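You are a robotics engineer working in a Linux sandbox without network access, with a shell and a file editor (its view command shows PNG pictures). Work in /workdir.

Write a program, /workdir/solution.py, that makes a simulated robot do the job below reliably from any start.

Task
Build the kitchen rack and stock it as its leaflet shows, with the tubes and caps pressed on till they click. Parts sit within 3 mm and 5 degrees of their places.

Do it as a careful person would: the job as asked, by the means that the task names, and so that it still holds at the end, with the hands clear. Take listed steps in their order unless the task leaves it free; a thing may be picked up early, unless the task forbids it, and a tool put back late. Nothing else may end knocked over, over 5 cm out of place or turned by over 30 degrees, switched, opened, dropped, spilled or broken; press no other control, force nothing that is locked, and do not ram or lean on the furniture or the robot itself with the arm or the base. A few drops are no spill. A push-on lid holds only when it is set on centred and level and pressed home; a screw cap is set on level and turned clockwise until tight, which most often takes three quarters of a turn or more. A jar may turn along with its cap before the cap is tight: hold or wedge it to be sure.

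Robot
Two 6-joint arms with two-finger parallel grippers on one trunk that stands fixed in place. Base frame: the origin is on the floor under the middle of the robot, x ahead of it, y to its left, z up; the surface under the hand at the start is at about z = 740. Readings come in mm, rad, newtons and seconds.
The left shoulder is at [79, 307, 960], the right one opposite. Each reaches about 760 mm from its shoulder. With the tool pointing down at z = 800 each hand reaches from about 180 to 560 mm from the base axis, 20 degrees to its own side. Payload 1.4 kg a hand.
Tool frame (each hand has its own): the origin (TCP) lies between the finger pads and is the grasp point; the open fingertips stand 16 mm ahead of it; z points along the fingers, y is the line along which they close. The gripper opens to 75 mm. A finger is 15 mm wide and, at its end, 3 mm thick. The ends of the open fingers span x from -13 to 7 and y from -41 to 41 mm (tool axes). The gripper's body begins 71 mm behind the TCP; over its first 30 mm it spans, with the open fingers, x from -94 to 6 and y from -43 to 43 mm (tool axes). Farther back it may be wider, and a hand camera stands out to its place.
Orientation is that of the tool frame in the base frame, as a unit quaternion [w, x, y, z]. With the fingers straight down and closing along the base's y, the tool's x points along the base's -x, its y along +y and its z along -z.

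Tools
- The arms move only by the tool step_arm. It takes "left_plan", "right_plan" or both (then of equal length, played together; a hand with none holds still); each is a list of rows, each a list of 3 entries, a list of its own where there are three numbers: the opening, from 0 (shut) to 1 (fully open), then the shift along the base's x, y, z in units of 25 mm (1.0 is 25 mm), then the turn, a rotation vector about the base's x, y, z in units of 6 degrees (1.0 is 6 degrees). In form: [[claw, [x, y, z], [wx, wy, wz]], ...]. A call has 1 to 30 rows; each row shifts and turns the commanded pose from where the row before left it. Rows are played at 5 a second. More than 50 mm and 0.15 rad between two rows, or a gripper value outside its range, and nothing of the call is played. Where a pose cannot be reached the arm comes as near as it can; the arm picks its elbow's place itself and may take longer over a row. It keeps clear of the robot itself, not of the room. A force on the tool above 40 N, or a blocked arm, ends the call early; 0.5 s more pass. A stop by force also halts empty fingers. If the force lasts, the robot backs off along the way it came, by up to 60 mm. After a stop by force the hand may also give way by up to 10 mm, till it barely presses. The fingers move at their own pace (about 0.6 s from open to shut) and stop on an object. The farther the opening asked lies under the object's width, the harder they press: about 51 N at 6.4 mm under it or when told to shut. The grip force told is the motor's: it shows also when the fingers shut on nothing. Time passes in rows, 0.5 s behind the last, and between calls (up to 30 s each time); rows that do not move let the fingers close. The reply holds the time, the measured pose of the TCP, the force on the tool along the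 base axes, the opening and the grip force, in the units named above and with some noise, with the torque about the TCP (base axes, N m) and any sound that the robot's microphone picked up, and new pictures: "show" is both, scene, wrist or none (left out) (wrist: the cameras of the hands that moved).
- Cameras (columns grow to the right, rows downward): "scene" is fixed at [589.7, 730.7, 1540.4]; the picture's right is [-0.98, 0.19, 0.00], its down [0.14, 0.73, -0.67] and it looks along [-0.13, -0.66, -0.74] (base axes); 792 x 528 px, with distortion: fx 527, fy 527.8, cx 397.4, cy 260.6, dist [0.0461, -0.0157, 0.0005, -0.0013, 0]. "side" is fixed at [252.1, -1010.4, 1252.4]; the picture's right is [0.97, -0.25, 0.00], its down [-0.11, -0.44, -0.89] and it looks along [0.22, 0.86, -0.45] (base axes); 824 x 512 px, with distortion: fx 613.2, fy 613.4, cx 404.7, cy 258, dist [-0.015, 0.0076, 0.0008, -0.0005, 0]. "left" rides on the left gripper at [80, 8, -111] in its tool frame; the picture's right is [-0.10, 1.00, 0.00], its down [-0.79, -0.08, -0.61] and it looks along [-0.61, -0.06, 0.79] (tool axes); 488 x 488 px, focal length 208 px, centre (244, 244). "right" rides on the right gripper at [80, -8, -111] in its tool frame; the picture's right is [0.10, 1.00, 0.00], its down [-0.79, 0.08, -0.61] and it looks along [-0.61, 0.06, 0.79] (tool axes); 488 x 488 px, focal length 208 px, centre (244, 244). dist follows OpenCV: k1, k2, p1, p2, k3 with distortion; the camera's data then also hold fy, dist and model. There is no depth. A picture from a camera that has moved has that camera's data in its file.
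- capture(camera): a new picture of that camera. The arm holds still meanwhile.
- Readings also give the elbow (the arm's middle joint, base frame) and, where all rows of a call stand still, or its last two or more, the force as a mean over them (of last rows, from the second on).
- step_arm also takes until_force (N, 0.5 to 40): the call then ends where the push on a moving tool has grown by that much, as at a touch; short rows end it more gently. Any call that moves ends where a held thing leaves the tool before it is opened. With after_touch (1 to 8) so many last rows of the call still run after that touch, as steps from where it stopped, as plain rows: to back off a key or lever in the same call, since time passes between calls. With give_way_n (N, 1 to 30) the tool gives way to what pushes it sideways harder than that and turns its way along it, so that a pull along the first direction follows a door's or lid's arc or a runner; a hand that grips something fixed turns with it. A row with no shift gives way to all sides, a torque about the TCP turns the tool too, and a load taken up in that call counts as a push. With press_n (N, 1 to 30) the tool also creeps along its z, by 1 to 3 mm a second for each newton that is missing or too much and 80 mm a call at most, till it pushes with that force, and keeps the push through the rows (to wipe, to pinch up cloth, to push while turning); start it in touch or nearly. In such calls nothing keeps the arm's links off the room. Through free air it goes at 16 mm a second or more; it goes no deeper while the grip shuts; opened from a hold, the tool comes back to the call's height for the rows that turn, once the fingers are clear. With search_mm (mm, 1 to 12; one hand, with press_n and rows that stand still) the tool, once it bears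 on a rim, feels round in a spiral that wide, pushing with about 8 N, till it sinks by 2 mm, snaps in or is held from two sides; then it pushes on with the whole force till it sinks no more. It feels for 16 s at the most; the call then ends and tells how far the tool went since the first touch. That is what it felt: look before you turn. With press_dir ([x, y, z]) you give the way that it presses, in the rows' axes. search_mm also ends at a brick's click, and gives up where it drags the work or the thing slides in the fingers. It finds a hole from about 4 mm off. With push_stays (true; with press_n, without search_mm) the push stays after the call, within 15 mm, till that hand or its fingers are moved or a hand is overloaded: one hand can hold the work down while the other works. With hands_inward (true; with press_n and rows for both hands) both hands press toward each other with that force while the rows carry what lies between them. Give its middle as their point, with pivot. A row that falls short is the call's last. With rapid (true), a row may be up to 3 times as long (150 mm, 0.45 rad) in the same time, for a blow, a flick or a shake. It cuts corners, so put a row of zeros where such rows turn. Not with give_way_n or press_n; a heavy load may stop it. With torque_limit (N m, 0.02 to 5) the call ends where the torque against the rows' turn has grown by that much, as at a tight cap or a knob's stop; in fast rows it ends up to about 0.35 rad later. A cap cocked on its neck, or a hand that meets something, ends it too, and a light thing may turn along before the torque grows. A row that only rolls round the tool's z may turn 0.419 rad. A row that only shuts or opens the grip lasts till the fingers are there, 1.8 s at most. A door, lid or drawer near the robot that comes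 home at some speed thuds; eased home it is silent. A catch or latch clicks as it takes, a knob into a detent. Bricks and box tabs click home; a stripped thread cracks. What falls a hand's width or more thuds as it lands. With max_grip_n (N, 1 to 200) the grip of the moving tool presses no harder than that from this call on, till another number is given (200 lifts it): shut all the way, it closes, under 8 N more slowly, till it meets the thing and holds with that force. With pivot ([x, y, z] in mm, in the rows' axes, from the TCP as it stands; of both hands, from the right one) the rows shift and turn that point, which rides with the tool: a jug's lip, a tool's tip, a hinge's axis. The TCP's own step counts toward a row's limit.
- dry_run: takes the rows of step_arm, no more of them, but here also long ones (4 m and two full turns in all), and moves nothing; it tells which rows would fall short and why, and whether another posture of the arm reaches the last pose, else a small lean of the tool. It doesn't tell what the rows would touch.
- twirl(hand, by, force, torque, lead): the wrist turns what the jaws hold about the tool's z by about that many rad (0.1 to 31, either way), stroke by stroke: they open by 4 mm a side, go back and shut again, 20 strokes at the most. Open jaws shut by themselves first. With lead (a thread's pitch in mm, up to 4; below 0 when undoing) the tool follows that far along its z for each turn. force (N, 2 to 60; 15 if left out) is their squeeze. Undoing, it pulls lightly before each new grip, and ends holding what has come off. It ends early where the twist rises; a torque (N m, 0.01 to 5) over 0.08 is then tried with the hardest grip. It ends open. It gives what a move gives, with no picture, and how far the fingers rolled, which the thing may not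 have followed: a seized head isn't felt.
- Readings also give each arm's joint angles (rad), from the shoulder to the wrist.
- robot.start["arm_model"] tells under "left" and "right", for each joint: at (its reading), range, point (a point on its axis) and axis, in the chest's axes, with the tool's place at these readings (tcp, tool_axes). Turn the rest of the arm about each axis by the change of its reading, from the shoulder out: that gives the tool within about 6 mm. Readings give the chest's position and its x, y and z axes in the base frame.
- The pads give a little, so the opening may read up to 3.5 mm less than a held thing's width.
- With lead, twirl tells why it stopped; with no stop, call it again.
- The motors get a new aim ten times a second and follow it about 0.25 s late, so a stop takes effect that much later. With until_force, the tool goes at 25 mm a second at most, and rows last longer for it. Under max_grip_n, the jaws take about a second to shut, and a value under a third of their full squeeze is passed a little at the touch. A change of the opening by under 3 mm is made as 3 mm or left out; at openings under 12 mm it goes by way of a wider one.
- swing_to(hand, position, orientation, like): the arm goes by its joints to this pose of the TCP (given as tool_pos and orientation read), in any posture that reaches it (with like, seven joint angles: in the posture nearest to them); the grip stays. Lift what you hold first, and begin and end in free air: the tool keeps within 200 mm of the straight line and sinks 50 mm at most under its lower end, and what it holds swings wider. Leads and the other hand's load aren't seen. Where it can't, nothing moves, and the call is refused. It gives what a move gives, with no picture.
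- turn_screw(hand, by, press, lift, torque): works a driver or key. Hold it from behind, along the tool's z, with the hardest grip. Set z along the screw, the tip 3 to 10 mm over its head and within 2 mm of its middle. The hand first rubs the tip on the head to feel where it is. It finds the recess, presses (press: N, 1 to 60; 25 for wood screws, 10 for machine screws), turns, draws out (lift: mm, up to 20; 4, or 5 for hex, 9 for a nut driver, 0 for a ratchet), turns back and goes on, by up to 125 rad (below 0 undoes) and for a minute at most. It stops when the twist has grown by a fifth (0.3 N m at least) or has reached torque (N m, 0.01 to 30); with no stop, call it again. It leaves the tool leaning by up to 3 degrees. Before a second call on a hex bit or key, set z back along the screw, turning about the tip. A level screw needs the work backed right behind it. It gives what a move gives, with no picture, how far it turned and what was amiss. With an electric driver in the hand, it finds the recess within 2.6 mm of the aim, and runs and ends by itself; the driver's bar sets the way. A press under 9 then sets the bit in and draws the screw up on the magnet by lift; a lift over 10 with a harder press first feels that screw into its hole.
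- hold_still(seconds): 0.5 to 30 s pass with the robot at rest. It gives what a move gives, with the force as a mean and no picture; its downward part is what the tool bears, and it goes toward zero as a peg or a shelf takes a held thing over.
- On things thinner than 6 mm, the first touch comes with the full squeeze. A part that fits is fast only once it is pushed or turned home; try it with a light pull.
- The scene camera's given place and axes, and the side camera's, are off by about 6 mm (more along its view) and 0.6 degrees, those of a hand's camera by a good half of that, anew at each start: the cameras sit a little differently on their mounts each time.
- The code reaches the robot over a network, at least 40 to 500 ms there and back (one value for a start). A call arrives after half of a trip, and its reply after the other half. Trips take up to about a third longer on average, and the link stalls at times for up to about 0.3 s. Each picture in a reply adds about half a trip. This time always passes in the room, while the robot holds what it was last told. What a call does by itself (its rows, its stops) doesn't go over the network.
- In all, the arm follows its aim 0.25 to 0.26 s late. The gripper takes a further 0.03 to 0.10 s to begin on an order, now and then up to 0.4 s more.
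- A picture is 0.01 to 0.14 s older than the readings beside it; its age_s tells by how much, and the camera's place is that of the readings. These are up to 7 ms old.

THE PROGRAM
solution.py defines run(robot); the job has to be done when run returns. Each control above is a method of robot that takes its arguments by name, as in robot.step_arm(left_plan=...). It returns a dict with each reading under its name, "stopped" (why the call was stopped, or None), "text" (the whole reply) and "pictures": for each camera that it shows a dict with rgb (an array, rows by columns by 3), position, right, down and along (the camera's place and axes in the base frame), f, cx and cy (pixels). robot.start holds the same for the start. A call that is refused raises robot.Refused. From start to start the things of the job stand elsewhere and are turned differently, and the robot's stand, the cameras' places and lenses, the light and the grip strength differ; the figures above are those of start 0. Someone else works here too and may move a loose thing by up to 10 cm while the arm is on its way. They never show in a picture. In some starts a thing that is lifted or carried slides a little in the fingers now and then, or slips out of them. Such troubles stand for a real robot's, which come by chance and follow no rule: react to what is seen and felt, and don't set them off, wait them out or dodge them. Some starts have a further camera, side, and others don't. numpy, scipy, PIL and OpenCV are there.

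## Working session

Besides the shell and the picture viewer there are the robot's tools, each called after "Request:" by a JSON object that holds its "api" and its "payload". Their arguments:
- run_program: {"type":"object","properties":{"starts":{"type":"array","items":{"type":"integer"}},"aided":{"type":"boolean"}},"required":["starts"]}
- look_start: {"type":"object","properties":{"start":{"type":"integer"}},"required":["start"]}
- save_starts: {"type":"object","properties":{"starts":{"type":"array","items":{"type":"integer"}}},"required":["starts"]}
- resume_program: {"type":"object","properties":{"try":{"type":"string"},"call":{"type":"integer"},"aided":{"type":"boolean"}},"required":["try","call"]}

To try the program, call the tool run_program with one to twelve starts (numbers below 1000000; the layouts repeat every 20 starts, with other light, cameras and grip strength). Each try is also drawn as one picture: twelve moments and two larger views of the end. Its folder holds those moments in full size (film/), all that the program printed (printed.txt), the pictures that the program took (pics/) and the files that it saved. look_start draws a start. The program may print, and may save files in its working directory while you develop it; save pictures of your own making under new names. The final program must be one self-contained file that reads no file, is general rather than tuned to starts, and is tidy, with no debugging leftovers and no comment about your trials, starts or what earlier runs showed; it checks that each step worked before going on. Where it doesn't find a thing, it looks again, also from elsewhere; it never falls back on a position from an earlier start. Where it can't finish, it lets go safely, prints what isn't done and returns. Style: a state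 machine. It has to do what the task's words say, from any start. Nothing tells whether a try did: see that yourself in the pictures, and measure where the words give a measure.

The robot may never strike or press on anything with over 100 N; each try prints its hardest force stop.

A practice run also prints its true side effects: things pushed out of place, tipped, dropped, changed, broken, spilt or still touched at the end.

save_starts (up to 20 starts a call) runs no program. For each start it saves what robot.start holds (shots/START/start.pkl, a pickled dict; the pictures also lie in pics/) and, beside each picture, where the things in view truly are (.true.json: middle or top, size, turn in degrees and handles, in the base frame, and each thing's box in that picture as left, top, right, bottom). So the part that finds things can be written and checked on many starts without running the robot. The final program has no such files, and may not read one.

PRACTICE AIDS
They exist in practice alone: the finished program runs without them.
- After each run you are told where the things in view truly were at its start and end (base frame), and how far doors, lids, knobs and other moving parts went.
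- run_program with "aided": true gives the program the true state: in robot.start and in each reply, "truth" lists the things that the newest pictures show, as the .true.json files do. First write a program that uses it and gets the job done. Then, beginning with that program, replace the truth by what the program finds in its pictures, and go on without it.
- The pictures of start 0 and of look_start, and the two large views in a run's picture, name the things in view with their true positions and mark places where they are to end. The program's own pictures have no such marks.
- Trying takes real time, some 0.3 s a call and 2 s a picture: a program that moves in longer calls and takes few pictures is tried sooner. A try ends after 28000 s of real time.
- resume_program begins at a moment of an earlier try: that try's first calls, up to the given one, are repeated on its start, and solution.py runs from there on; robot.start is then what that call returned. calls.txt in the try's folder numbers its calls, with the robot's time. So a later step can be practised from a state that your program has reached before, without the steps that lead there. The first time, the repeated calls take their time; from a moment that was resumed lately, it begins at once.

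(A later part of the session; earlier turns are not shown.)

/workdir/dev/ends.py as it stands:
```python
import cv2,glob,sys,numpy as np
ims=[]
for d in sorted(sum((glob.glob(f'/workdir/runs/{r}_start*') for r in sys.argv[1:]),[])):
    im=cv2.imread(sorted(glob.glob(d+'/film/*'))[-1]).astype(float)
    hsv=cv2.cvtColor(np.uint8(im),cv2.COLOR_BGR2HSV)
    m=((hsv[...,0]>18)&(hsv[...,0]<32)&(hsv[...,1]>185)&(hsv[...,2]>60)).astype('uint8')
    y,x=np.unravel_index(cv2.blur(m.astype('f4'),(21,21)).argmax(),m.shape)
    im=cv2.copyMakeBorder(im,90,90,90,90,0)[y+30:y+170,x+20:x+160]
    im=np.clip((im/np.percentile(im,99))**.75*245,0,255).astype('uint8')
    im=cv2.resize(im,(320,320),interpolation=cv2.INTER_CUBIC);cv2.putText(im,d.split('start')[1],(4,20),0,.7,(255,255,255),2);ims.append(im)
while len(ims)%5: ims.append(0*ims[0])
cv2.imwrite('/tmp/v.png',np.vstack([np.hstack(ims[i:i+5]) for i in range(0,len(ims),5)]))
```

View /tmp/v.png

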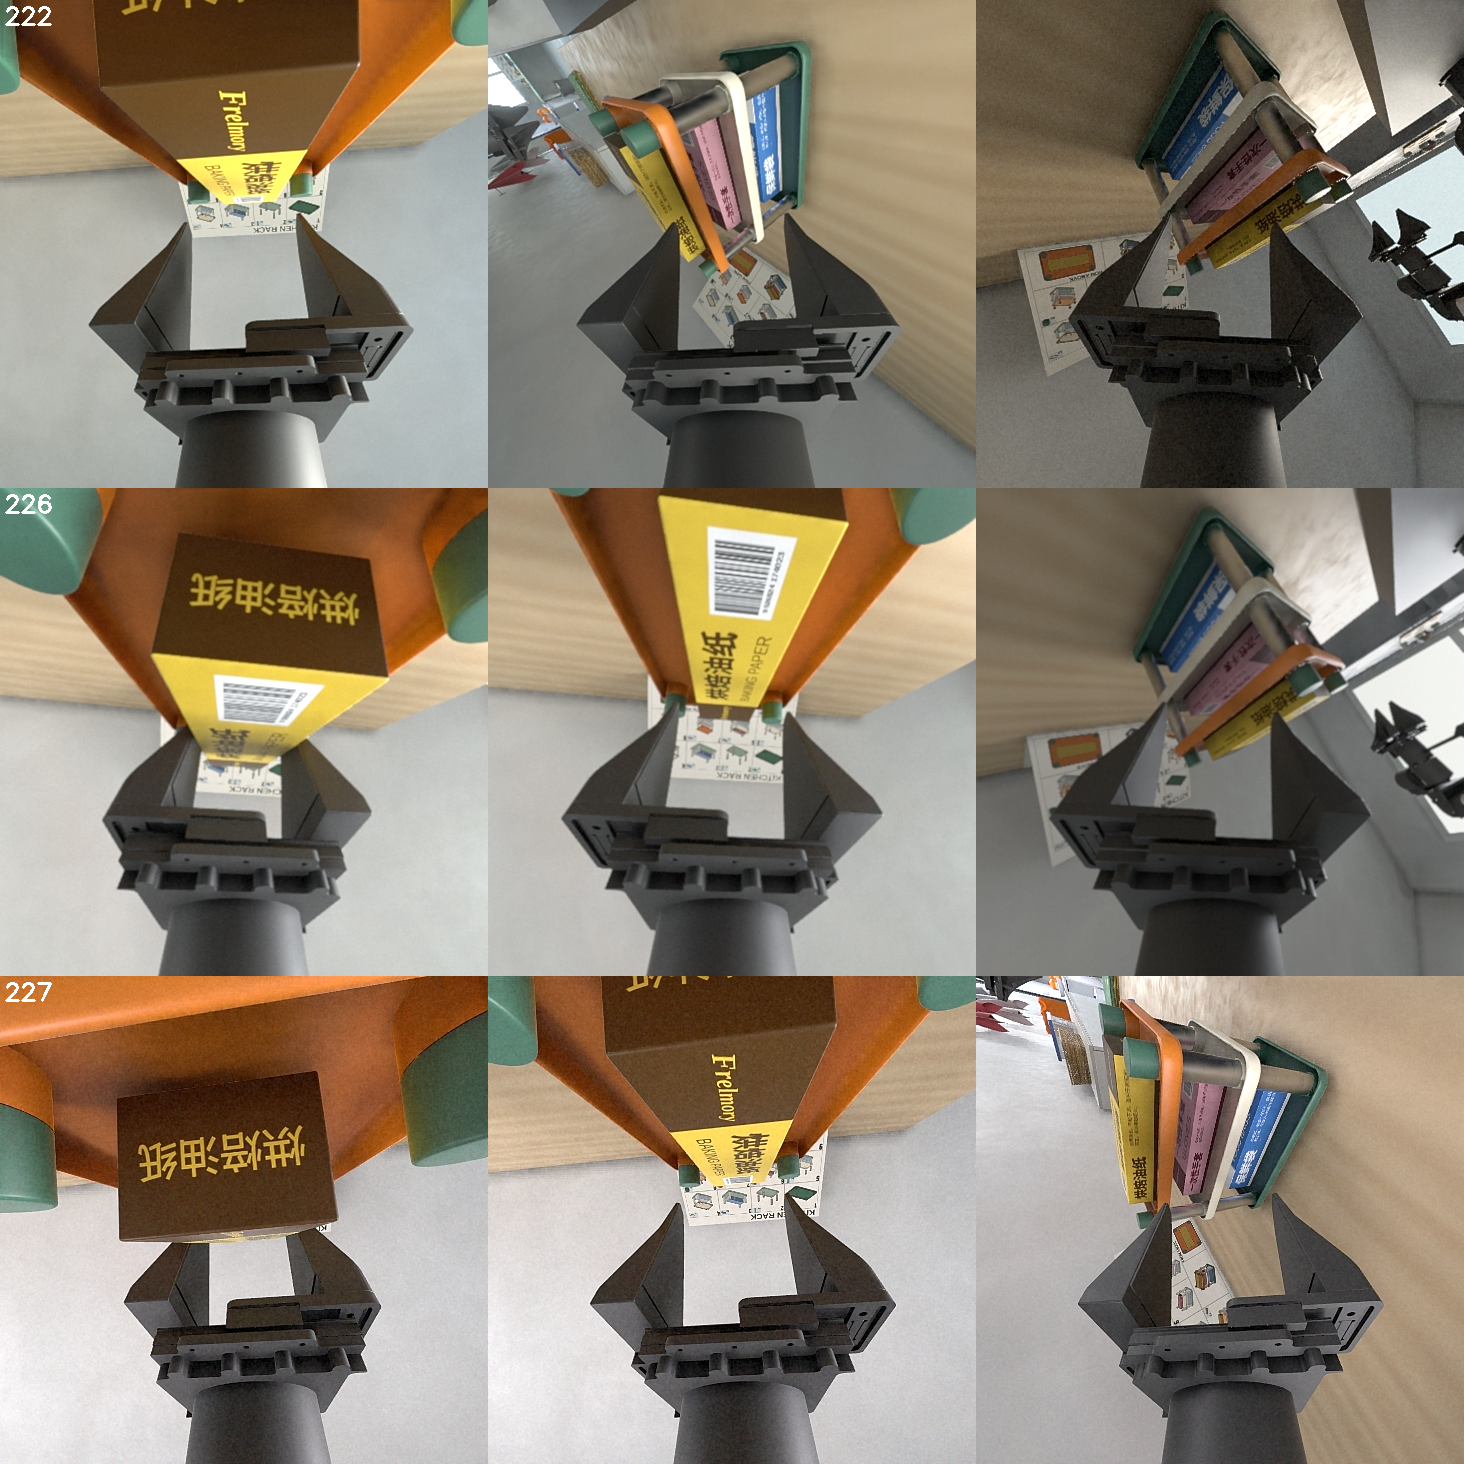

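Request:
{"api": "run_program", "payload": {"starts": [230,231,232,233,234,235,236,237,238,239]}}

```text
start 230: the program ran to its end; ended at 1258 s after 750 calls; force stops 0; side effects: none; picture: runs/057_start230/film.png
truly, at the start (base frame, mm): rack base middle [534.0, 130.0, 757.0], turned -89.0 degrees; rack shelf middle [660.0, 418.0, 762.0], turned -92.0 degrees; rack shelf middle [745.0, -266.0, 762.0], turned 82.0 degrees; food bag box middle [510.0, 507.0, 765.0], turned -72.0 degrees; glove box middle [261.0, -85.0, 758.0], turned -71.0 degrees; baking paper box middle [691.0, 110.0, 760.0], turned -77.0 degrees; long tube middle [406.0, 180.0, 751.0], turned 15.0 degrees; short tube middle [590.0, -61.0, 751.0], turned -145.0 degrees; corner cap middle [360.0, 65.0, 750.0], turned -151.0 degrees; long tube middle [378.0, 388.0, 751.0], turned 126.0 degrees; short tube middle [480.0, -299.0, 751.0], turned 83.0 degrees; corner cap middle [334.0, 197.0, 750.0], turned 101.0 degrees; long tube middle [380.0, 532.0, 751.0], turned 61.0 degrees; short tube middle [446.0, -36.0, 751.0], turned -109.0 degrees; corner cap middle [672.0, 248.0, 750.0], turned 111.0 degrees; long tube middle [479.0, 320.0, 751.0], turned -31.0 degrees
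truly, at the end (base frame, mm): rack base middle [402.0, -88.0, 757.0], turned -81.0 degrees; rack shelf middle [402.0, -87.0, 856.0], turned 99.0 degrees; rack shelf middle [403.0, -87.0, 934.0], turned 99.0 degrees; food bag box middle [401.0, -88.0, 772.0], turned 99.0 degrees; glove box middle [402.0, -87.0, 868.0], turned 99.0 degrees; baking paper box middle [402.0, -87.0, 948.0], turned -81.0 degrees; long tube middle [472.0, -174.0, 804.0], turned 88.0 degrees; short tube middle [443.0, 16.0, 894.0], turned 76.0 degrees; corner cap middle [362.0, -190.0, 953.0], turned -178.0 degrees; long tube middle [443.0, 16.0, 804.0], turned 64.0 degrees; short tube middle [472.0, -174.0, 894.0], turned 123.0 degrees; corner cap middle [472.0, -173.0, 953.0], turned 51.0 degrees; long tube middle [332.0, -1.0, 804.0], turned 71.0 degrees; short tube middle [361.0, -191.0, 894.0], turned 159.0 degrees; corner cap middle [333.0, -1.0, 953.0], turned 56.0 degrees; long tube middle [361.0, -191.0, 804.0], turned 56.0 degrees
The rack is built and stocked.

start 231: the program ran to its end; ended at 1303 s after 819 calls; force stops 0; side effects: none; picture: runs/057_start231/film.png
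truly, at the start (base frame, mm): rack base middle [551.0, 110.0, 757.0], turned -90.0 degrees; rack shelf middle [734.0, 478.0, 762.0], turned -160.0 degrees; rack shelf middle [767.0, -222.0, 762.0], turned -172.0 degrees; food bag box middle [480.0, 400.0, 765.0], turned 157.0 degrees; glove box middle [595.0, -183.0, 758.0], turned -90.0 degrees; baking paper box middle [684.0, 74.0, 760.0], turned -89.0 degrees; long tube middle [401.0, 234.0, 751.0], turned 117.0 degrees; short tube middle [493.0, -213.0, 751.0], turned -57.0 degrees; corner cap middle [509.0, -70.0, 750.0], turned -20.0 degrees; long tube middle [299.0, 61.0, 751.0], turned 123.0 degrees; short tube middle [419.0, 81.0, 751.0], turned -116.0 degrees; corner cap middle [526.0, 262.0, 750.0], turned 68.0 degrees; long tube middle [568.0, 543.0, 751.0], turned 2.0 degrees; short tube middle [330.0, -117.0, 751.0], turned 172.0 degrees; corner cap middle [402.0, 12.0, 750.0], turned 146.0 degrees; long tube middle [338.0, 565.0, 751.0], turned 7.0 degrees
truly, at the end (base frame, mm): rack base middle [350.0, -137.0, 757.0], turned -90.0 degrees; rack shelf middle [349.0, -138.0, 856.0], turned 90.0 degrees; rack shelf middle [349.0, -138.0, 934.0], turned -89.0 degrees; food bag box middle [348.0, -136.0, 772.0], turned 90.0 degrees; glove box middle [350.0, -138.0, 868.0], turned -90.0 degrees; baking paper box middle [349.0, -138.0, 948.0], turned -90.0 degrees; long tube middle [293.0, -42.0, 804.0], turned 65.0 degrees; short tube middle [406.0, -233.0, 894.0], turned -103.0 degrees; corner cap middle [404.0, -41.0, 953.0], turned -26.0 degrees; long tube middle [406.0, -233.0, 804.0], turned 66.0 degrees; short tube middle [405.0, -41.0, 894.0], turned 67.0 degrees; corner cap middle [292.0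, -42.0, 953.0], turned -39.0 degrees; long tube middle [294.0, -234.0, 804.0], turned 64.0 degrees; short tube middle [293.0, -42.0, 894.0], turned -89.0 degrees; corner cap middle [294.0, -234.0, 953.0], turned 133.0 degrees; long tube middle [405.0, -41.0, 804.0], turned 68.0 degrees
release: the pink box is off its place
The rack is built and stocked.

start 232: the program ran to its end; ended at 1453 s after 900 calls; force stops 0; side effects: none; picture: runs/057_start232/film.png
truly, at the start (base frame, mm): rack base middle [557.0, 42.0, 757.0], turned -93.0 degrees; rack shelf middle [769.0, 348.0, 762.0], turned 176.0 degrees; rack shelf middle [753.0, -378.0, 762.0], turned -95.0 degrees; food bag box middle [561.0, 413.0, 765.0], turned -63.0 degrees; glove box middle [629.0, -166.0, 758.0], turned -30.0 degrees; baking paper box middle [696.0, 16.0, 760.0], turned -87.0 degrees; long tube middle [295.0, 27.0, 751.0], turned -39.0 degrees; short tube middle [506.0, -312.0, 751.0], turned 103.0 degrees; corner cap middle [328.0, 179.0, 750.0], turned 91.0 degrees; long tube middle [487.0, 225.0, 751.0], turned 176.0 degrees; short tube middle [438.0, 131.0, 751.0], turned -154.0 degrees; corner cap middle [672.0, 234.0, 750.0], turned -13.0 degrees; long tube middle [376.0, 280.0, 751.0], turned -60.0 degrees; short tube middle [428.0, -390.0, 751.0], turned -56.0 degrees; corner cap middle [416.0, -281.0, 750.0], turned 9.0 degrees; long tube middle [580.0, 225.0, 751.0], turned 22.0 degrees
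truly, at the end (base frame, mm): rack base middle [383.0, 7.0, 757.0], turned 171.0 degrees; rack shelf middle [383.0, 7.0, 856.0], turned -9.0 degrees; rack shelf middle [383.0, 8.0, 934.0], turned -9.0 degrees; food bag box middle [383.0, 8.0, 772.0], turned -9.0 degrees; glove box middle [383.0, 7.0, 868.0], turned -9.0 degrees; baking paper box middle [383.0, 8.0, 948.0], turned -9.0 degrees; long tube middle [468.0, -64.0, 804.0], turned -168.0 degrees; short tube middle [297.0, 78.0, 894.0], turned -46.0 degrees; corner cap middle [487.0, 47.0, 953.0], turned 170.0 degrees; long tube middle [487.0, 47.0, 804.0], turned 93.0 degrees; short tube middle [487.0, 47.0, 894.0], turned -142.0 degrees; corner cap middle [297.0, 79.0, 953.0], turned -119.0 degrees; long tube middle [297.0, 78.0, 804.0], turned 86.0 degrees; short tube middle [468.0, -64.0, 894.0], turned -82.0 degrees; corner cap middle [279.0, -32.0, 953.0], turned 113.0 degrees; long tube middle [279.0, -32.0, 804.0], turned 37.0 degrees
take: the pink box has slid to the fingertips
release: the pink box is off its place
The rack is built and stocked.

start 233: the program ran to its end; ended at 1398 s after 839 calls; force stops 0; side effects: none; picture: runs/057_start233/film.png
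truly, at the start (base frame, mm): rack base middle [560.0, 78.0, 757.0], turned -93.0 degrees; rack shelf middle [717.0, 480.0, 762.0], turned 139.0 degrees; rack shelf middle [760.0, -280.0, 762.0], turned 82.0 degrees; food bag box middle [497.0, 425.0, 765.0], turned -106.0 degrees; glove box middle [496.0, -190.0, 758.0], turned -89.0 degrees; baking paper box middle [699.0, 141.0, 760.0], turned -94.0 degrees; long tube middle [462.0, 246.0, 751.0], turned 106.0 degrees; short tube middle [338.0, 216.0, 751.0], turned -89.0 degrees; corner cap middle [688.0, -24.0, 750.0], turned -7.0 degrees; long tube middle [384.0, 102.0, 751.0], turned 81.0 degrees; short tube middle [633.0, -118.0, 751.0], turned 17.0 degrees; corner cap middle [716.0, 305.0, 750.0], turned 8.0 degrees; long tube middle [262.0, 323.0, 751.0], turned 106.0 degrees; short tube middle [333.0, -111.0, 751.0], turned 134.0 degrees; corner cap middle [372.0, -44.0, 750.0], turned 66.0 degrees; long tube middle [565.0, 282.0, 751.0], turned -67.0 degrees
truly, at the end (base frame, mm): rack base middle [343.0, -130.0, 757.0], turned -91.0 degrees; rack shelf middle [342.0, -130.0, 856.0], turned 89.0 degrees; rack shelf middle [342.0, -130.0, 934.0], turned 89.0 degrees; food bag box middle [342.0, -131.0, 772.0], turned 89.0 degrees; glove box middle [342.0, -130.0, 868.0], turned -91.0 degrees; baking paper box middle [343.0, -129.0, 948.0], turned -91.0 degrees; long tube middle [288.0, -34.0, 804.0], turned 36.0 degrees; short tube middle [288.0, -33.0, 894.0], turned 54.0 degrees; corner cap middle [400.0, -35.0, 953.0], turned -30.0 degrees; long tube middle [400.0, -35.0, 804.0], turned 53.0 degrees; short tube middle [285.0, -225.0, 894.0], turned -107.0 degrees; corner cap middle [285.0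, -225.0, 953.0], turned -94.0 degrees; long tube middle [285.0, -226.0, 804.0], turned 52.0 degrees; short tube middle [397.0, -227.0, 894.0], turned -108.0 degrees; corner cap middle [397.0, -227.0, 953.0], turned 25.0 degrees; long tube middle [397.0, -227.0, 804.0], turned 62.0 degrees
release: the yellow box is off its place
The rack is built and stocked.

start 234: the program ran to its end; ended at 1549 s after 815 calls; force stops 0; side effects: none; picture: runs/057_start234/film.png
truly, at the start (base frame, mm): rack base middle [551.0, -40.0, 757.0], turned -90.0 degrees; rack shelf middle [656.0, 301.0, 762.0], turned -90.0 degrees; rack shelf middle [623.0, -365.0, 762.0], turned -96.0 degrees; food bag box middle [352.0, 428.0, 765.0], turned -6.0 degrees; glove box middle [398.0, -142.0, 758.0], turned 72.0 degrees; baking paper box middle [712.0, -98.0, 760.0], turned -87.0 degrees; long tube middle [289.0, 230.0, 751.0], turned 146.0 degrees; short tube middle [629.0, -195.0, 751.0], turned -179.0 degrees; corner cap middle [448.0, 120.0, 750.0], turned 93.0 degrees; long tube middle [383.0, 12.0, 751.0], turned -119.0 degrees; short tube middle [466.0, -362.0, 751.0], turned 103.0 degrees; corner cap middle [422.0, 277.0, 750.0], turned -103.0 degrees; long tube middle [416.0, 191.0, 751.0], turned 148.0 degrees; short tube middle [466.0, -282.0, 751.0], turned 136.0 degrees; corner cap middle [716.0, 86.0, 750.0], turned -67.0 degrees; long tube middle [530.0, 201.0, 751.0], turned 174.0 degrees
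truly, at the end (base frame, mm): rack base middle [360.0, -67.0, 757.0], turned -99.0 degrees; rack shelf middle [360.0, -68.0, 856.0], turned -99.0 degrees; rack shelf middle [360.0, -68.0, 934.0], turned 81.0 degrees; food bag box middle [361.0, -67.0, 772.0], turned -99.0 degrees; glove box middle [361.0, -68.0, 868.0], turned 80.0 degrees; baking paper box middle [361.0, -67.0, 948.0], turned -100.0 degrees; long tube middle [431.0, 18.0, 804.0], turned 80.0 degrees; short tube middle [321.0, 36.0, 894.0], turned -79.0 degrees; corner cap middle [400.0, -172.0, 953.0], turned 128.0 degrees; long tube middle [400.0, -171.0, 804.0], turned -87.0 degrees; short tube middle [431.0, 18.0, 894.0], turned -63.0 degrees; corner cap middle [320.0, 36.0, 953.0], turned 139.0 degrees; long tube middle [321.0, 37.0, 804.0], turned -64.0 degrees; short tube middle [289.0, -153.0, 894.0], turned -65.0 degrees; corner cap middle [289.0, -154.0, 953.0], turned -171.0 degrees; long tube middle [289.0, -153.0, 804.0], turned 44.0 degrees
take: things have moved around the long tube
release: the blue box is off its place
take: the orange shelf can't be made out
The rack is built and stocked.

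start 235: the program ran to its end; ended at 1371 s after 819 calls; force stops 0; side effects: none; picture: runs/057_start235/film.png
truly, at the start (base frame, mm): rack base middle [551.0, -40.0, 757.0], turned -90.0 degrees; rack shelf middle [686.0, 338.0, 762.0], turned -70.0 degrees; rack shelf middle [788.0, -370.0, 762.0], turned 8.0 degrees; food bag box middle [435.0, 382.0, 765.0], turned 48.0 degrees; glove box middle [523.0, -231.0, 758.0], turned 15.0 degrees; baking paper box middle [691.0, -95.0, 760.0], turned -92.0 degrees; long tube middle [484.0, 190.0, 751.0], turned 150.0 degrees; short tube middle [261.0, -142.0, 751.0], turned -51.0 degrees; corner cap middle [558.0, 115.0, 750.0], turned -165.0 degrees; long tube middle [237.0, 97.0, 751.0], turned 21.0 degrees; short tube middle [404.0, -119.0, 751.0], turned 15.0 degrees; corner cap middle [281.0, -55.0, 750.0], turned 106.0 degrees; long tube middle [335.0, 31.0, 751.0], turned 167.0 degrees; short tube middle [399.0, -350.0, 751.0], turned 104.0 degrees; corner cap middle [453.0, 115.0, 750.0], turned -143.0 degrees; long tube middle [402.0, 122.0, 751.0], turned 5.0 degrees
truly, at the end (base frame, mm): rack base middle [445.0, -68.0, 757.0], turned -92.0 degrees; rack shelf middle [445.0, -67.0, 856.0], turned -92.0 degrees; rack shelf middle [445.0, -68.0, 934.0], turned 88.0 degrees; food bag box middle [444.0, -68.0, 772.0], turned -92.0 degrees; glove box middle [444.0, -68.0, 868.0], turned 88.0 degrees; baking paper box middle [445.0, -68.0, 948.0], turned -92.0 degrees; long tube middle [504.0, 26.0, 804.0], turned 77.0 degrees; short tube middle [504.0, 26.0, 894.0], turned 175.0 degrees; corner cap middle [385.0, -161.0, 953.0], turned -170.0 degrees; long tube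 middle [385.0, -162.0, 804.0], turned 73.0 degrees; short tube middle [385.0, -161.0, 894.0], turned 123.0 degrees; corner cap middle [497.0, -166.0, 953.0], turned 86.0 degrees; long tube middle [497.0, -166.0, 804.0], turned 111.0 degrees; short tube middle [497.0, -165.0, 894.0], turned 124.0 degrees; corner cap middle [505.0, 26.0, 953.0], turned -105.0 degrees; long tube middle [392.0, 30.0, 804.0], turned 76.0 degrees
The rack is built and stocked.

start 236: the program ran to its end; ended at 1439 s after 863 calls; force stops 0; side effects: none; picture: runs/057_start236/film.png
truly, at the start (base frame, mm): rack base middle [546.0, 22.0, 757.0], turned -87.0 degrees; rack shelf middle [685.0, 382.0, 762.0], turned -116.0 degrees; rack shelf middle [738.0, -385.0, 762.0], turned -4.0 degrees; food bag box middle [507.0, 313.0, 765.0], turned -80.0 degrees; glove box middle [498.0, -411.0, 758.0], turned -180.0 degrees; baking paper box middle [684.0, -7.0, 760.0], turned -85.0 degrees; long tube middle [302.0, 114.0, 751.0], turned 126.0 degrees; short tube middle [259.0, -170.0, 751.0], turned 9.0 degrees; corner cap middle [425.0, 338.0, 750.0], turned -91.0 degrees; long tube middle [334.0, 404.0, 751.0], turned -63.0 degrees; short tube middle [330.0, 7.0, 751.0], turned 138.0 degrees; corner cap middle [403.0, 113.0, 750.0], turned 152.0 degrees; long tube middle [693.0, 186.0, 751.0], turned -17.0 degrees; short tube middle [402.0, -196.0, 751.0], turned -158.0 degrees; corner cap middle [391.0, -79.0, 750.0], turned -171.0 degrees; long tube middle [297.0, 185.0, 751.0], turned 85.0 degrees
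truly, at the end (base frame, mm): rack base middle [369.0, -20.0, 757.0], turned 179.0 degrees; rack shelf middle [370.0, -20.0, 856.0], turned 179.0 degrees; rack shelf middle [370.0, -20.0, 934.0], turned -1.0 degrees; food bag box middle [371.0, -19.0, 772.0], turned 179.0 degrees; glove box middle [370.0, -19.0, 868.0], turned 179.0 degrees; baking paper box middle [370.0, -20.0, 948.0], turned -1.0 degrees; long tube middle [275.0, 39.0, 804.0], turned 63.0 degrees; short tube middle [275.0, 39.0, 894.0], turned -50.0 degrees; corner cap middle [275.0, 38.0, 953.0], turned 139.0 degrees; long tube middle [464.0, -78.0, 804.0], turned 70.0 degrees; short tube middle [272.0, -73.0, 894.0], turned -37.0 degrees; corner cap middle [273.0, -74.0, 953.0], turned 135.0 degrees; long tube middle [467.0, 34.0, 804.0], turned -153.0 degrees; short tube middle [467.0, 34.0, 894.0], turned 154.0 degrees; corner cap middle [465.0, -77.0, 953.0], turned -146.0 degrees; long tube middle [272.0, -73.0, 804.0], turned -88.0 degrees
take: things have moved around the long tube
bring: the yellow box slipped out
The rack is built and stocked.

start 237: the program ran to its end; ended at 1210 s after 693 calls; force stops 0; side effects: none; picture: runs/057_start237/film.png
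truly, at the start (base frame, mm): rack base middle [571.0, 113.0, 757.0], turned -89.0 degrees; rack shelf middle [695.0, 497.0, 762.0], turned 6.0 degrees; rack shelf middle [715.0, -203.0, 762.0], turned -113.0 degrees; food bag box middle [493.0, 370.0, 765.0], turned -95.0 degrees; glove box middle [534.0, -247.0, 758.0], turned 90.0 degrees; baking paper box middle [700.0, 109.0, 760.0], turned -88.0 degrees; long tube middle [420.0, 216.0, 751.0], turned -60.0 degrees; short tube middle [293.0, -284.0, 751.0], turned -93.0 degrees; corner cap middle [277.0, 287.0, 750.0], turned 120.0 degrees; long tube middle [282.0, 387.0, 751.0], turned -157.0 degrees; short tube middle [372.0, -96.0, 751.0], turned 101.0 degrees; corner cap middle [596.0, 328.0, 750.0], turned 134.0 degrees; long tube middle [504.0, 539.0, 751.0], turned -81.0 degrees; short tube middle [369.0, -229.0, 751.0], turned -139.0 degrees; corner cap middle [362.0, 238.0, 750.0], turned -98.0 degrees; long tube middle [329.0, 461.0, 751.0], turned 72.0 degrees
truly, at the end (base frame, mm): rack base middle [369.0, 86.0, 757.0], turned -1.0 degrees; rack shelf middle [370.0, 86.0, 856.0], turned -1.0 degrees; rack shelf middle [369.0, 86.0, 934.0], turned -1.0 degrees; food bag box middle [370.0, 87.0, 772.0], turned 179.0 degrees; glove box middle [370.0, 86.0, 868.0], turned -1.0 degrees; baking paper box middle [370.0, 87.0, 948.0], turned -1.0 degrees; long tube middle [464.0, 28.0, 804.0], turned -164.0 degrees; short tube middle [467.0, 140.0, 894.0], turned -169.0 degrees; corner cap middle [466.0, 140.0, 953.0], turned 163.0 degrees; long tube middle [272.0, 32.0, 804.0], turned 59.0 degrees; short tube middle [275.0, 144.0, 894.0], turned -49.0 degrees; corner cap middle [272.0, 32.0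, 953.0], turned -4.0 degrees; long tube middle [274.0, 144.0, 804.0], turned 95.0 degrees; short tube middle [464.0, 28.0, 894.0], turned -73.0 degrees; corner cap middle [464.0, 28.0, 953.0], turned -108.0 degrees; long tube middle [466.0, 140.0, 804.0], turned 84.0 degrees
release: the yellow box is off its place
The rack is built and stocked.

start 238: the program ran to its end; ended at 1279 s after 768 calls; force stops 0; side effects: none; picture: runs/057_start238/film.png
truly, at the start (base frame, mm): rack base middle [561.0, -42.0, 757.0], turned -90.0 degrees; rack shelf middle [660.0, 286.0, 762.0], turned -94.0 degrees; rack shelf middle [689.0, -443.0, 762.0], turned 10.0 degrees; food bag box middle [477.0, 369.0, 765.0], turned 102.0 degrees; glove box middle [429.0, -295.0, 758.0], turned -107.0 degrees; baking paper box middle [693.0, -25.0, 760.0], turned -89.0 degrees; long tube middle [264.0, 52.0, 751.0], turned -62.0 degrees; short tube middle [405.0, -68.0, 751.0], turned -76.0 degrees; corner cap middle [596.0, 129.0, 750.0], turned -40.0 degrees; long tube middle [323.0, 125.0, 751.0], turned 112.0 degrees; short tube middle [532.0, -196.0, 751.0], turned 90.0 degrees; corner cap middle [408.0, 130.0, 750.0], turned -150.0 degrees; long tube middle [489.0, 176.0, 751.0], turned 138.0 degrees; short tube middle [419.0, -490.0, 751.0], turned 34.0 degrees; corner cap middle [442.0, -151.0, 750.0], turned -131.0 degrees; long tube middle [340.0, 252.0, 751.0], turned 155.0 degrees
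truly, at the end (base frame, mm): rack base middle [384.0, -42.0, 757.0], turned -170.0 degrees; rack shelf middle [384.0, -42.0, 856.0], turned -170.0 degrees; rack shelf middle [383.0, -42.0, 934.0], turned 10.0 degrees; food bag box middle [385.0, -41.0, 772.0], turned 10.0 degrees; glove box middle [384.0, -42.0, 868.0], turned -170.0 degrees; baking paper box middle [384.0, -42.0, 948.0], turned -170.0 degrees; long tube middle [280.0, -3.0, 804.0], turned 59.0 degrees; short tube middle [469.0, 30.0, 894.0], turned 138.0 degrees; corner cap middle [279.0, -3.0, 953.0], turned -160.0 degrees; long tube middle [489.0, -81.0, 804.0], turned 69.0 degrees; short tube middle [280.0, -3.0, 894.0], turned -38.0 degrees; corner cap middle [469.0, 30.0, 953.0], turned -170.0 degrees; long tube middle [299.0, -113.0, 804.0], turned 47.0 degrees; short tube middle [488.0, -81.0, 894.0], turned -86.0 degrees; corner cap middle [298.0, -113.0, 953.0], turned 123.0 degrees; long tube middle [469.0, 30.0, 804.0], turned -136.0 degrees
release: the pink box is off its place
The rack is built and stocked.

start 239: the program ran to its end; ended at 1150 s after 671 calls; force stops 0; side effects: none; picture: runs/057_start239/film.png
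truly, at the start (base frame, mm): rack base middle [550.0, 193.0, 757.0], turned -85.0 degrees; rack shelf middle [657.0, 463.0, 762.0], turned -88.0 degrees; rack shelf middle [711.0, -222.0, 762.0], turned -157.0 degrees; food bag box middle [521.0, 464.0, 765.0], turned -88.0 degrees; glove box middle [501.0, -206.0, 758.0], turned 68.0 degrees; baking paper box middle [709.0, 182.0, 760.0], turned -87.0 degrees; long tube middle [375.0, 156.0, 751.0], turned 14.0 degrees; short tube middle [410.0, -14.0, 751.0], turned 120.0 degrees; corner cap middle [438.0, 324.0, 750.0], turned -92.0 degrees; long tube middle [279.0, 521.0, 751.0], turned -129.0 degrees; short tube middle [376.0, -127.0, 751.0], turned -61.0 degrees; corner cap middle [432.0, 420.0, 750.0], turned -169.0 degrees; long tube middle [382.0, 275.0, 751.0], turned -153.0 degrees; short tube middle [356.0, -307.0, 751.0], turned 64.0 degrees; corner cap middle [421.0, 494.0, 750.0], turned 49.0 degrees; long tube middle [292.0, 306.0, 751.0], turned -49.0 degrees
truly, at the end (base frame, mm): rack base middle [368.0, 13.0, 757.0], turned 0.0 degrees; rack shelf middle [369.0, 12.0, 856.0], turned 180.0 degrees; rack shelf middle [369.0, 12.0, 934.0], turned 0.0 degrees; food bag box middle [368.0, 13.0, 772.0], turned 180.0 degrees; glove box middle [368.0, 12.0, 868.0], turned 0.0 degrees; baking paper box middle [369.0, 11.0, 948.0], turned 0.0 degrees; long tube middle [272.0, -43.0, 804.0], turned 37.0 degrees; short tube middle [465.0, 68.0, 894.0], turned -87.0 degrees; corner cap middle [465.0, 67.0, 953.0], turned -102.0 degrees; long tube middle [465.0, 68.0, 804.0], turned -143.0 degrees; short tube middle [464.0, -44.0, 894.0], turned -72.0 degrees; corner cap middle [465.0, -45.0,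 953.0], turned -161.0 degrees; long tube middle [464.0, -44.0, 804.0], turned -156.0 degrees; short tube middle [272.0, -44.0, 894.0], turned -60.0 degrees; corner cap middle [273.0, 68.0, 953.0], turned -73.0 degrees; long tube middle [273.0, 69.0, 804.0], turned 72.0 degrees
The rack is built and stocked.
```

```bash
cd /workdir/runs; python3 - <<'E'
import cv2,glob,numpy as np
ims=[]
for s in range(230,240):
    fs=sorted(glob.glob(f'057_start{s}/pics/*.png'),key=lambda f:int(f.split('/')[-1].split('_')[0]))
    i=cv2.imread(fs[-1]).astype(float)[:330,60:430]
    i=cv2.resize(np.clip((i/np.percentile(i,99))**.8*245,0,255).astype('uint8'),(370,330))
    cv2.putText(i,str(s),(4,24),0,.8,(0,0,255),2);ims.append(i)
cv2.imwrite('/tmp/w.png',np.vstack([np.hstack(ims[:5]),np.hstack(ims[5:])]))
E
cd ../dev; python3 ends.py 057; cmp /workdir/solution.py solution_clean_056.py && echo same; grep -c "DEV TRACE" /workdir/solution.py; grep -h "slipped" ../runs/05[67]_*/printed.txt -H
```

```text
same
0
../runs/056_start222/printed.txt:bring: the pink box slipped out
../runs/056_start223/printed.txt:bring: the orange shelf slipped out
../runs/056_start223/printed.txt:bring: the beige shelf slipped out
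../runs/056_start227/printed.txt:bring: the short tube slipped out
../runs/057_start236/printed.txt:bring: the yellow box slipped out
```

View /tmp/v.png

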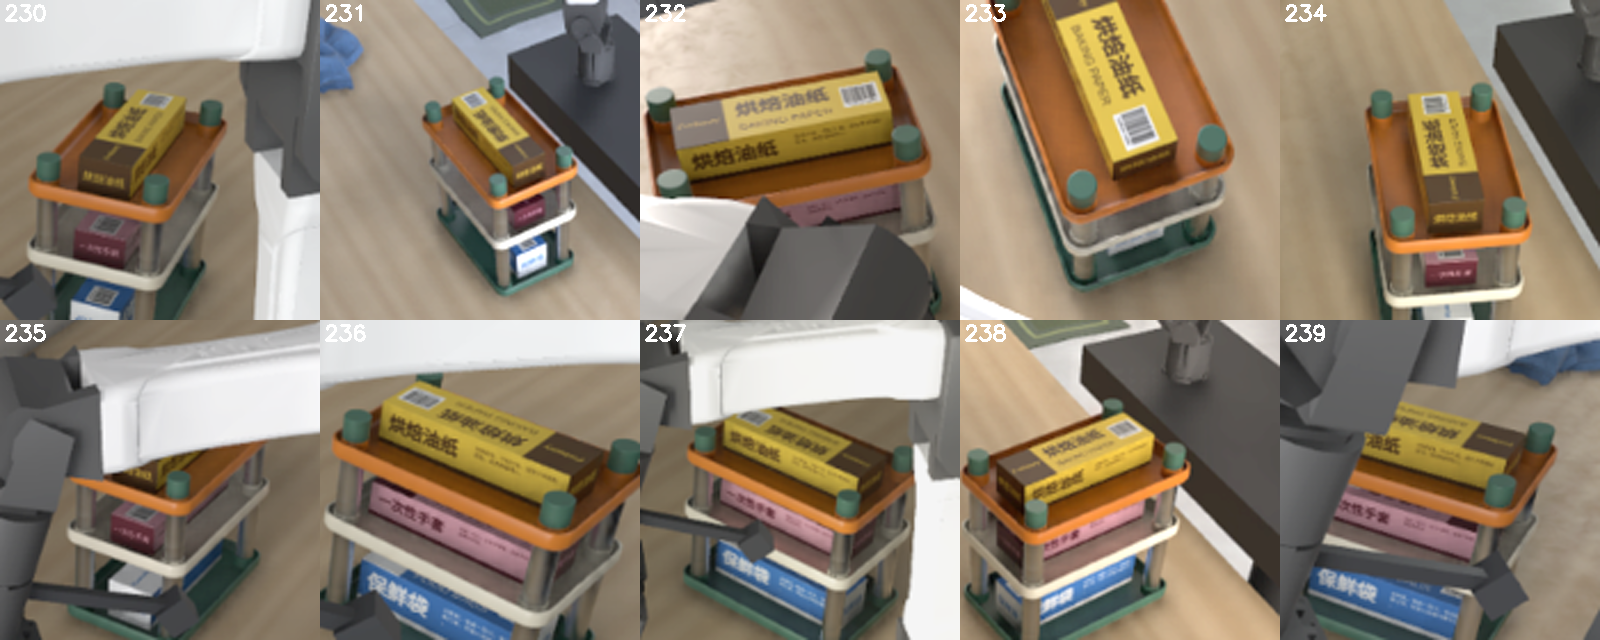

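View /tmp/w.png

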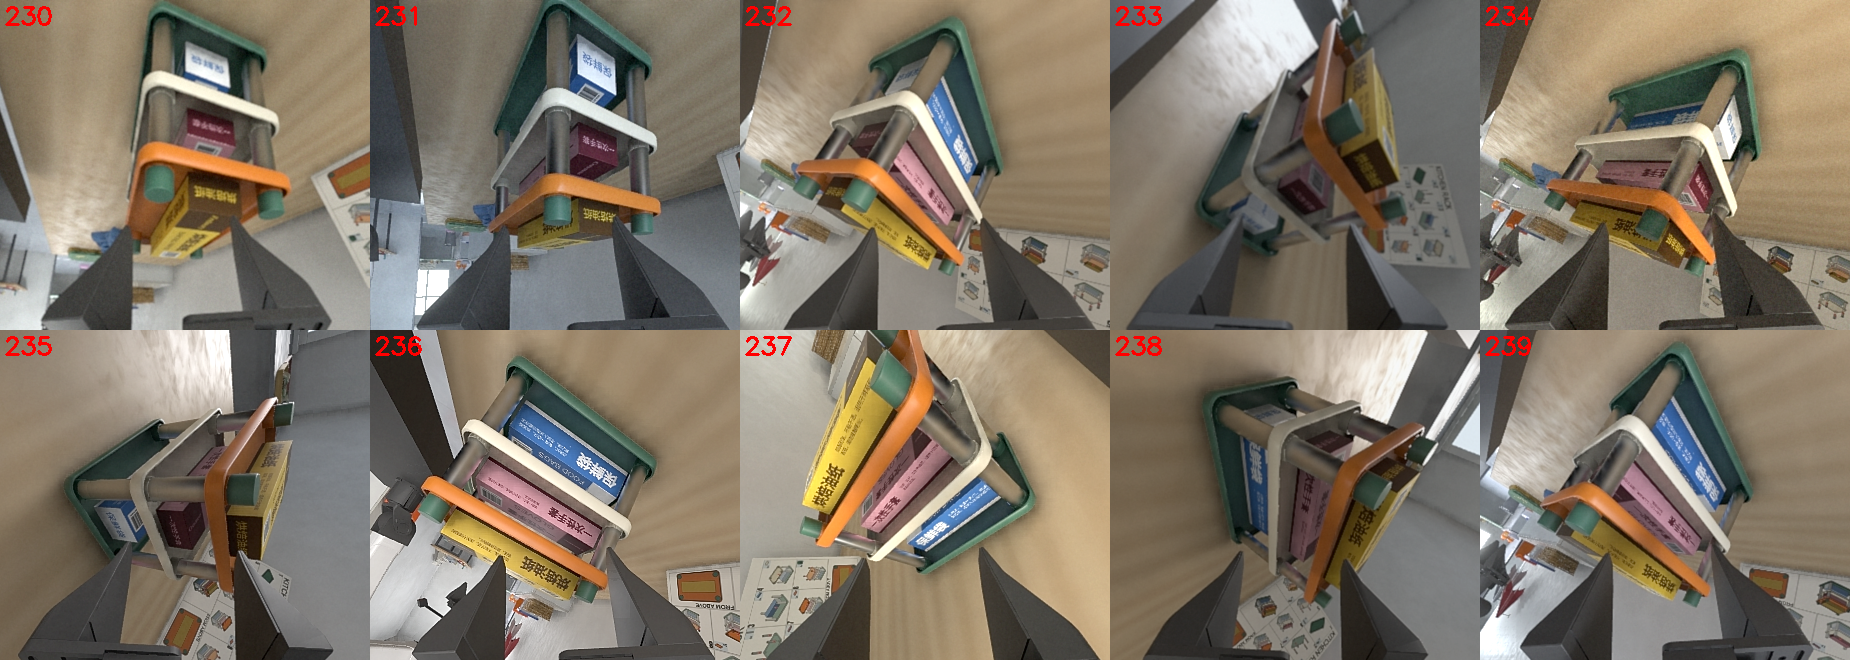

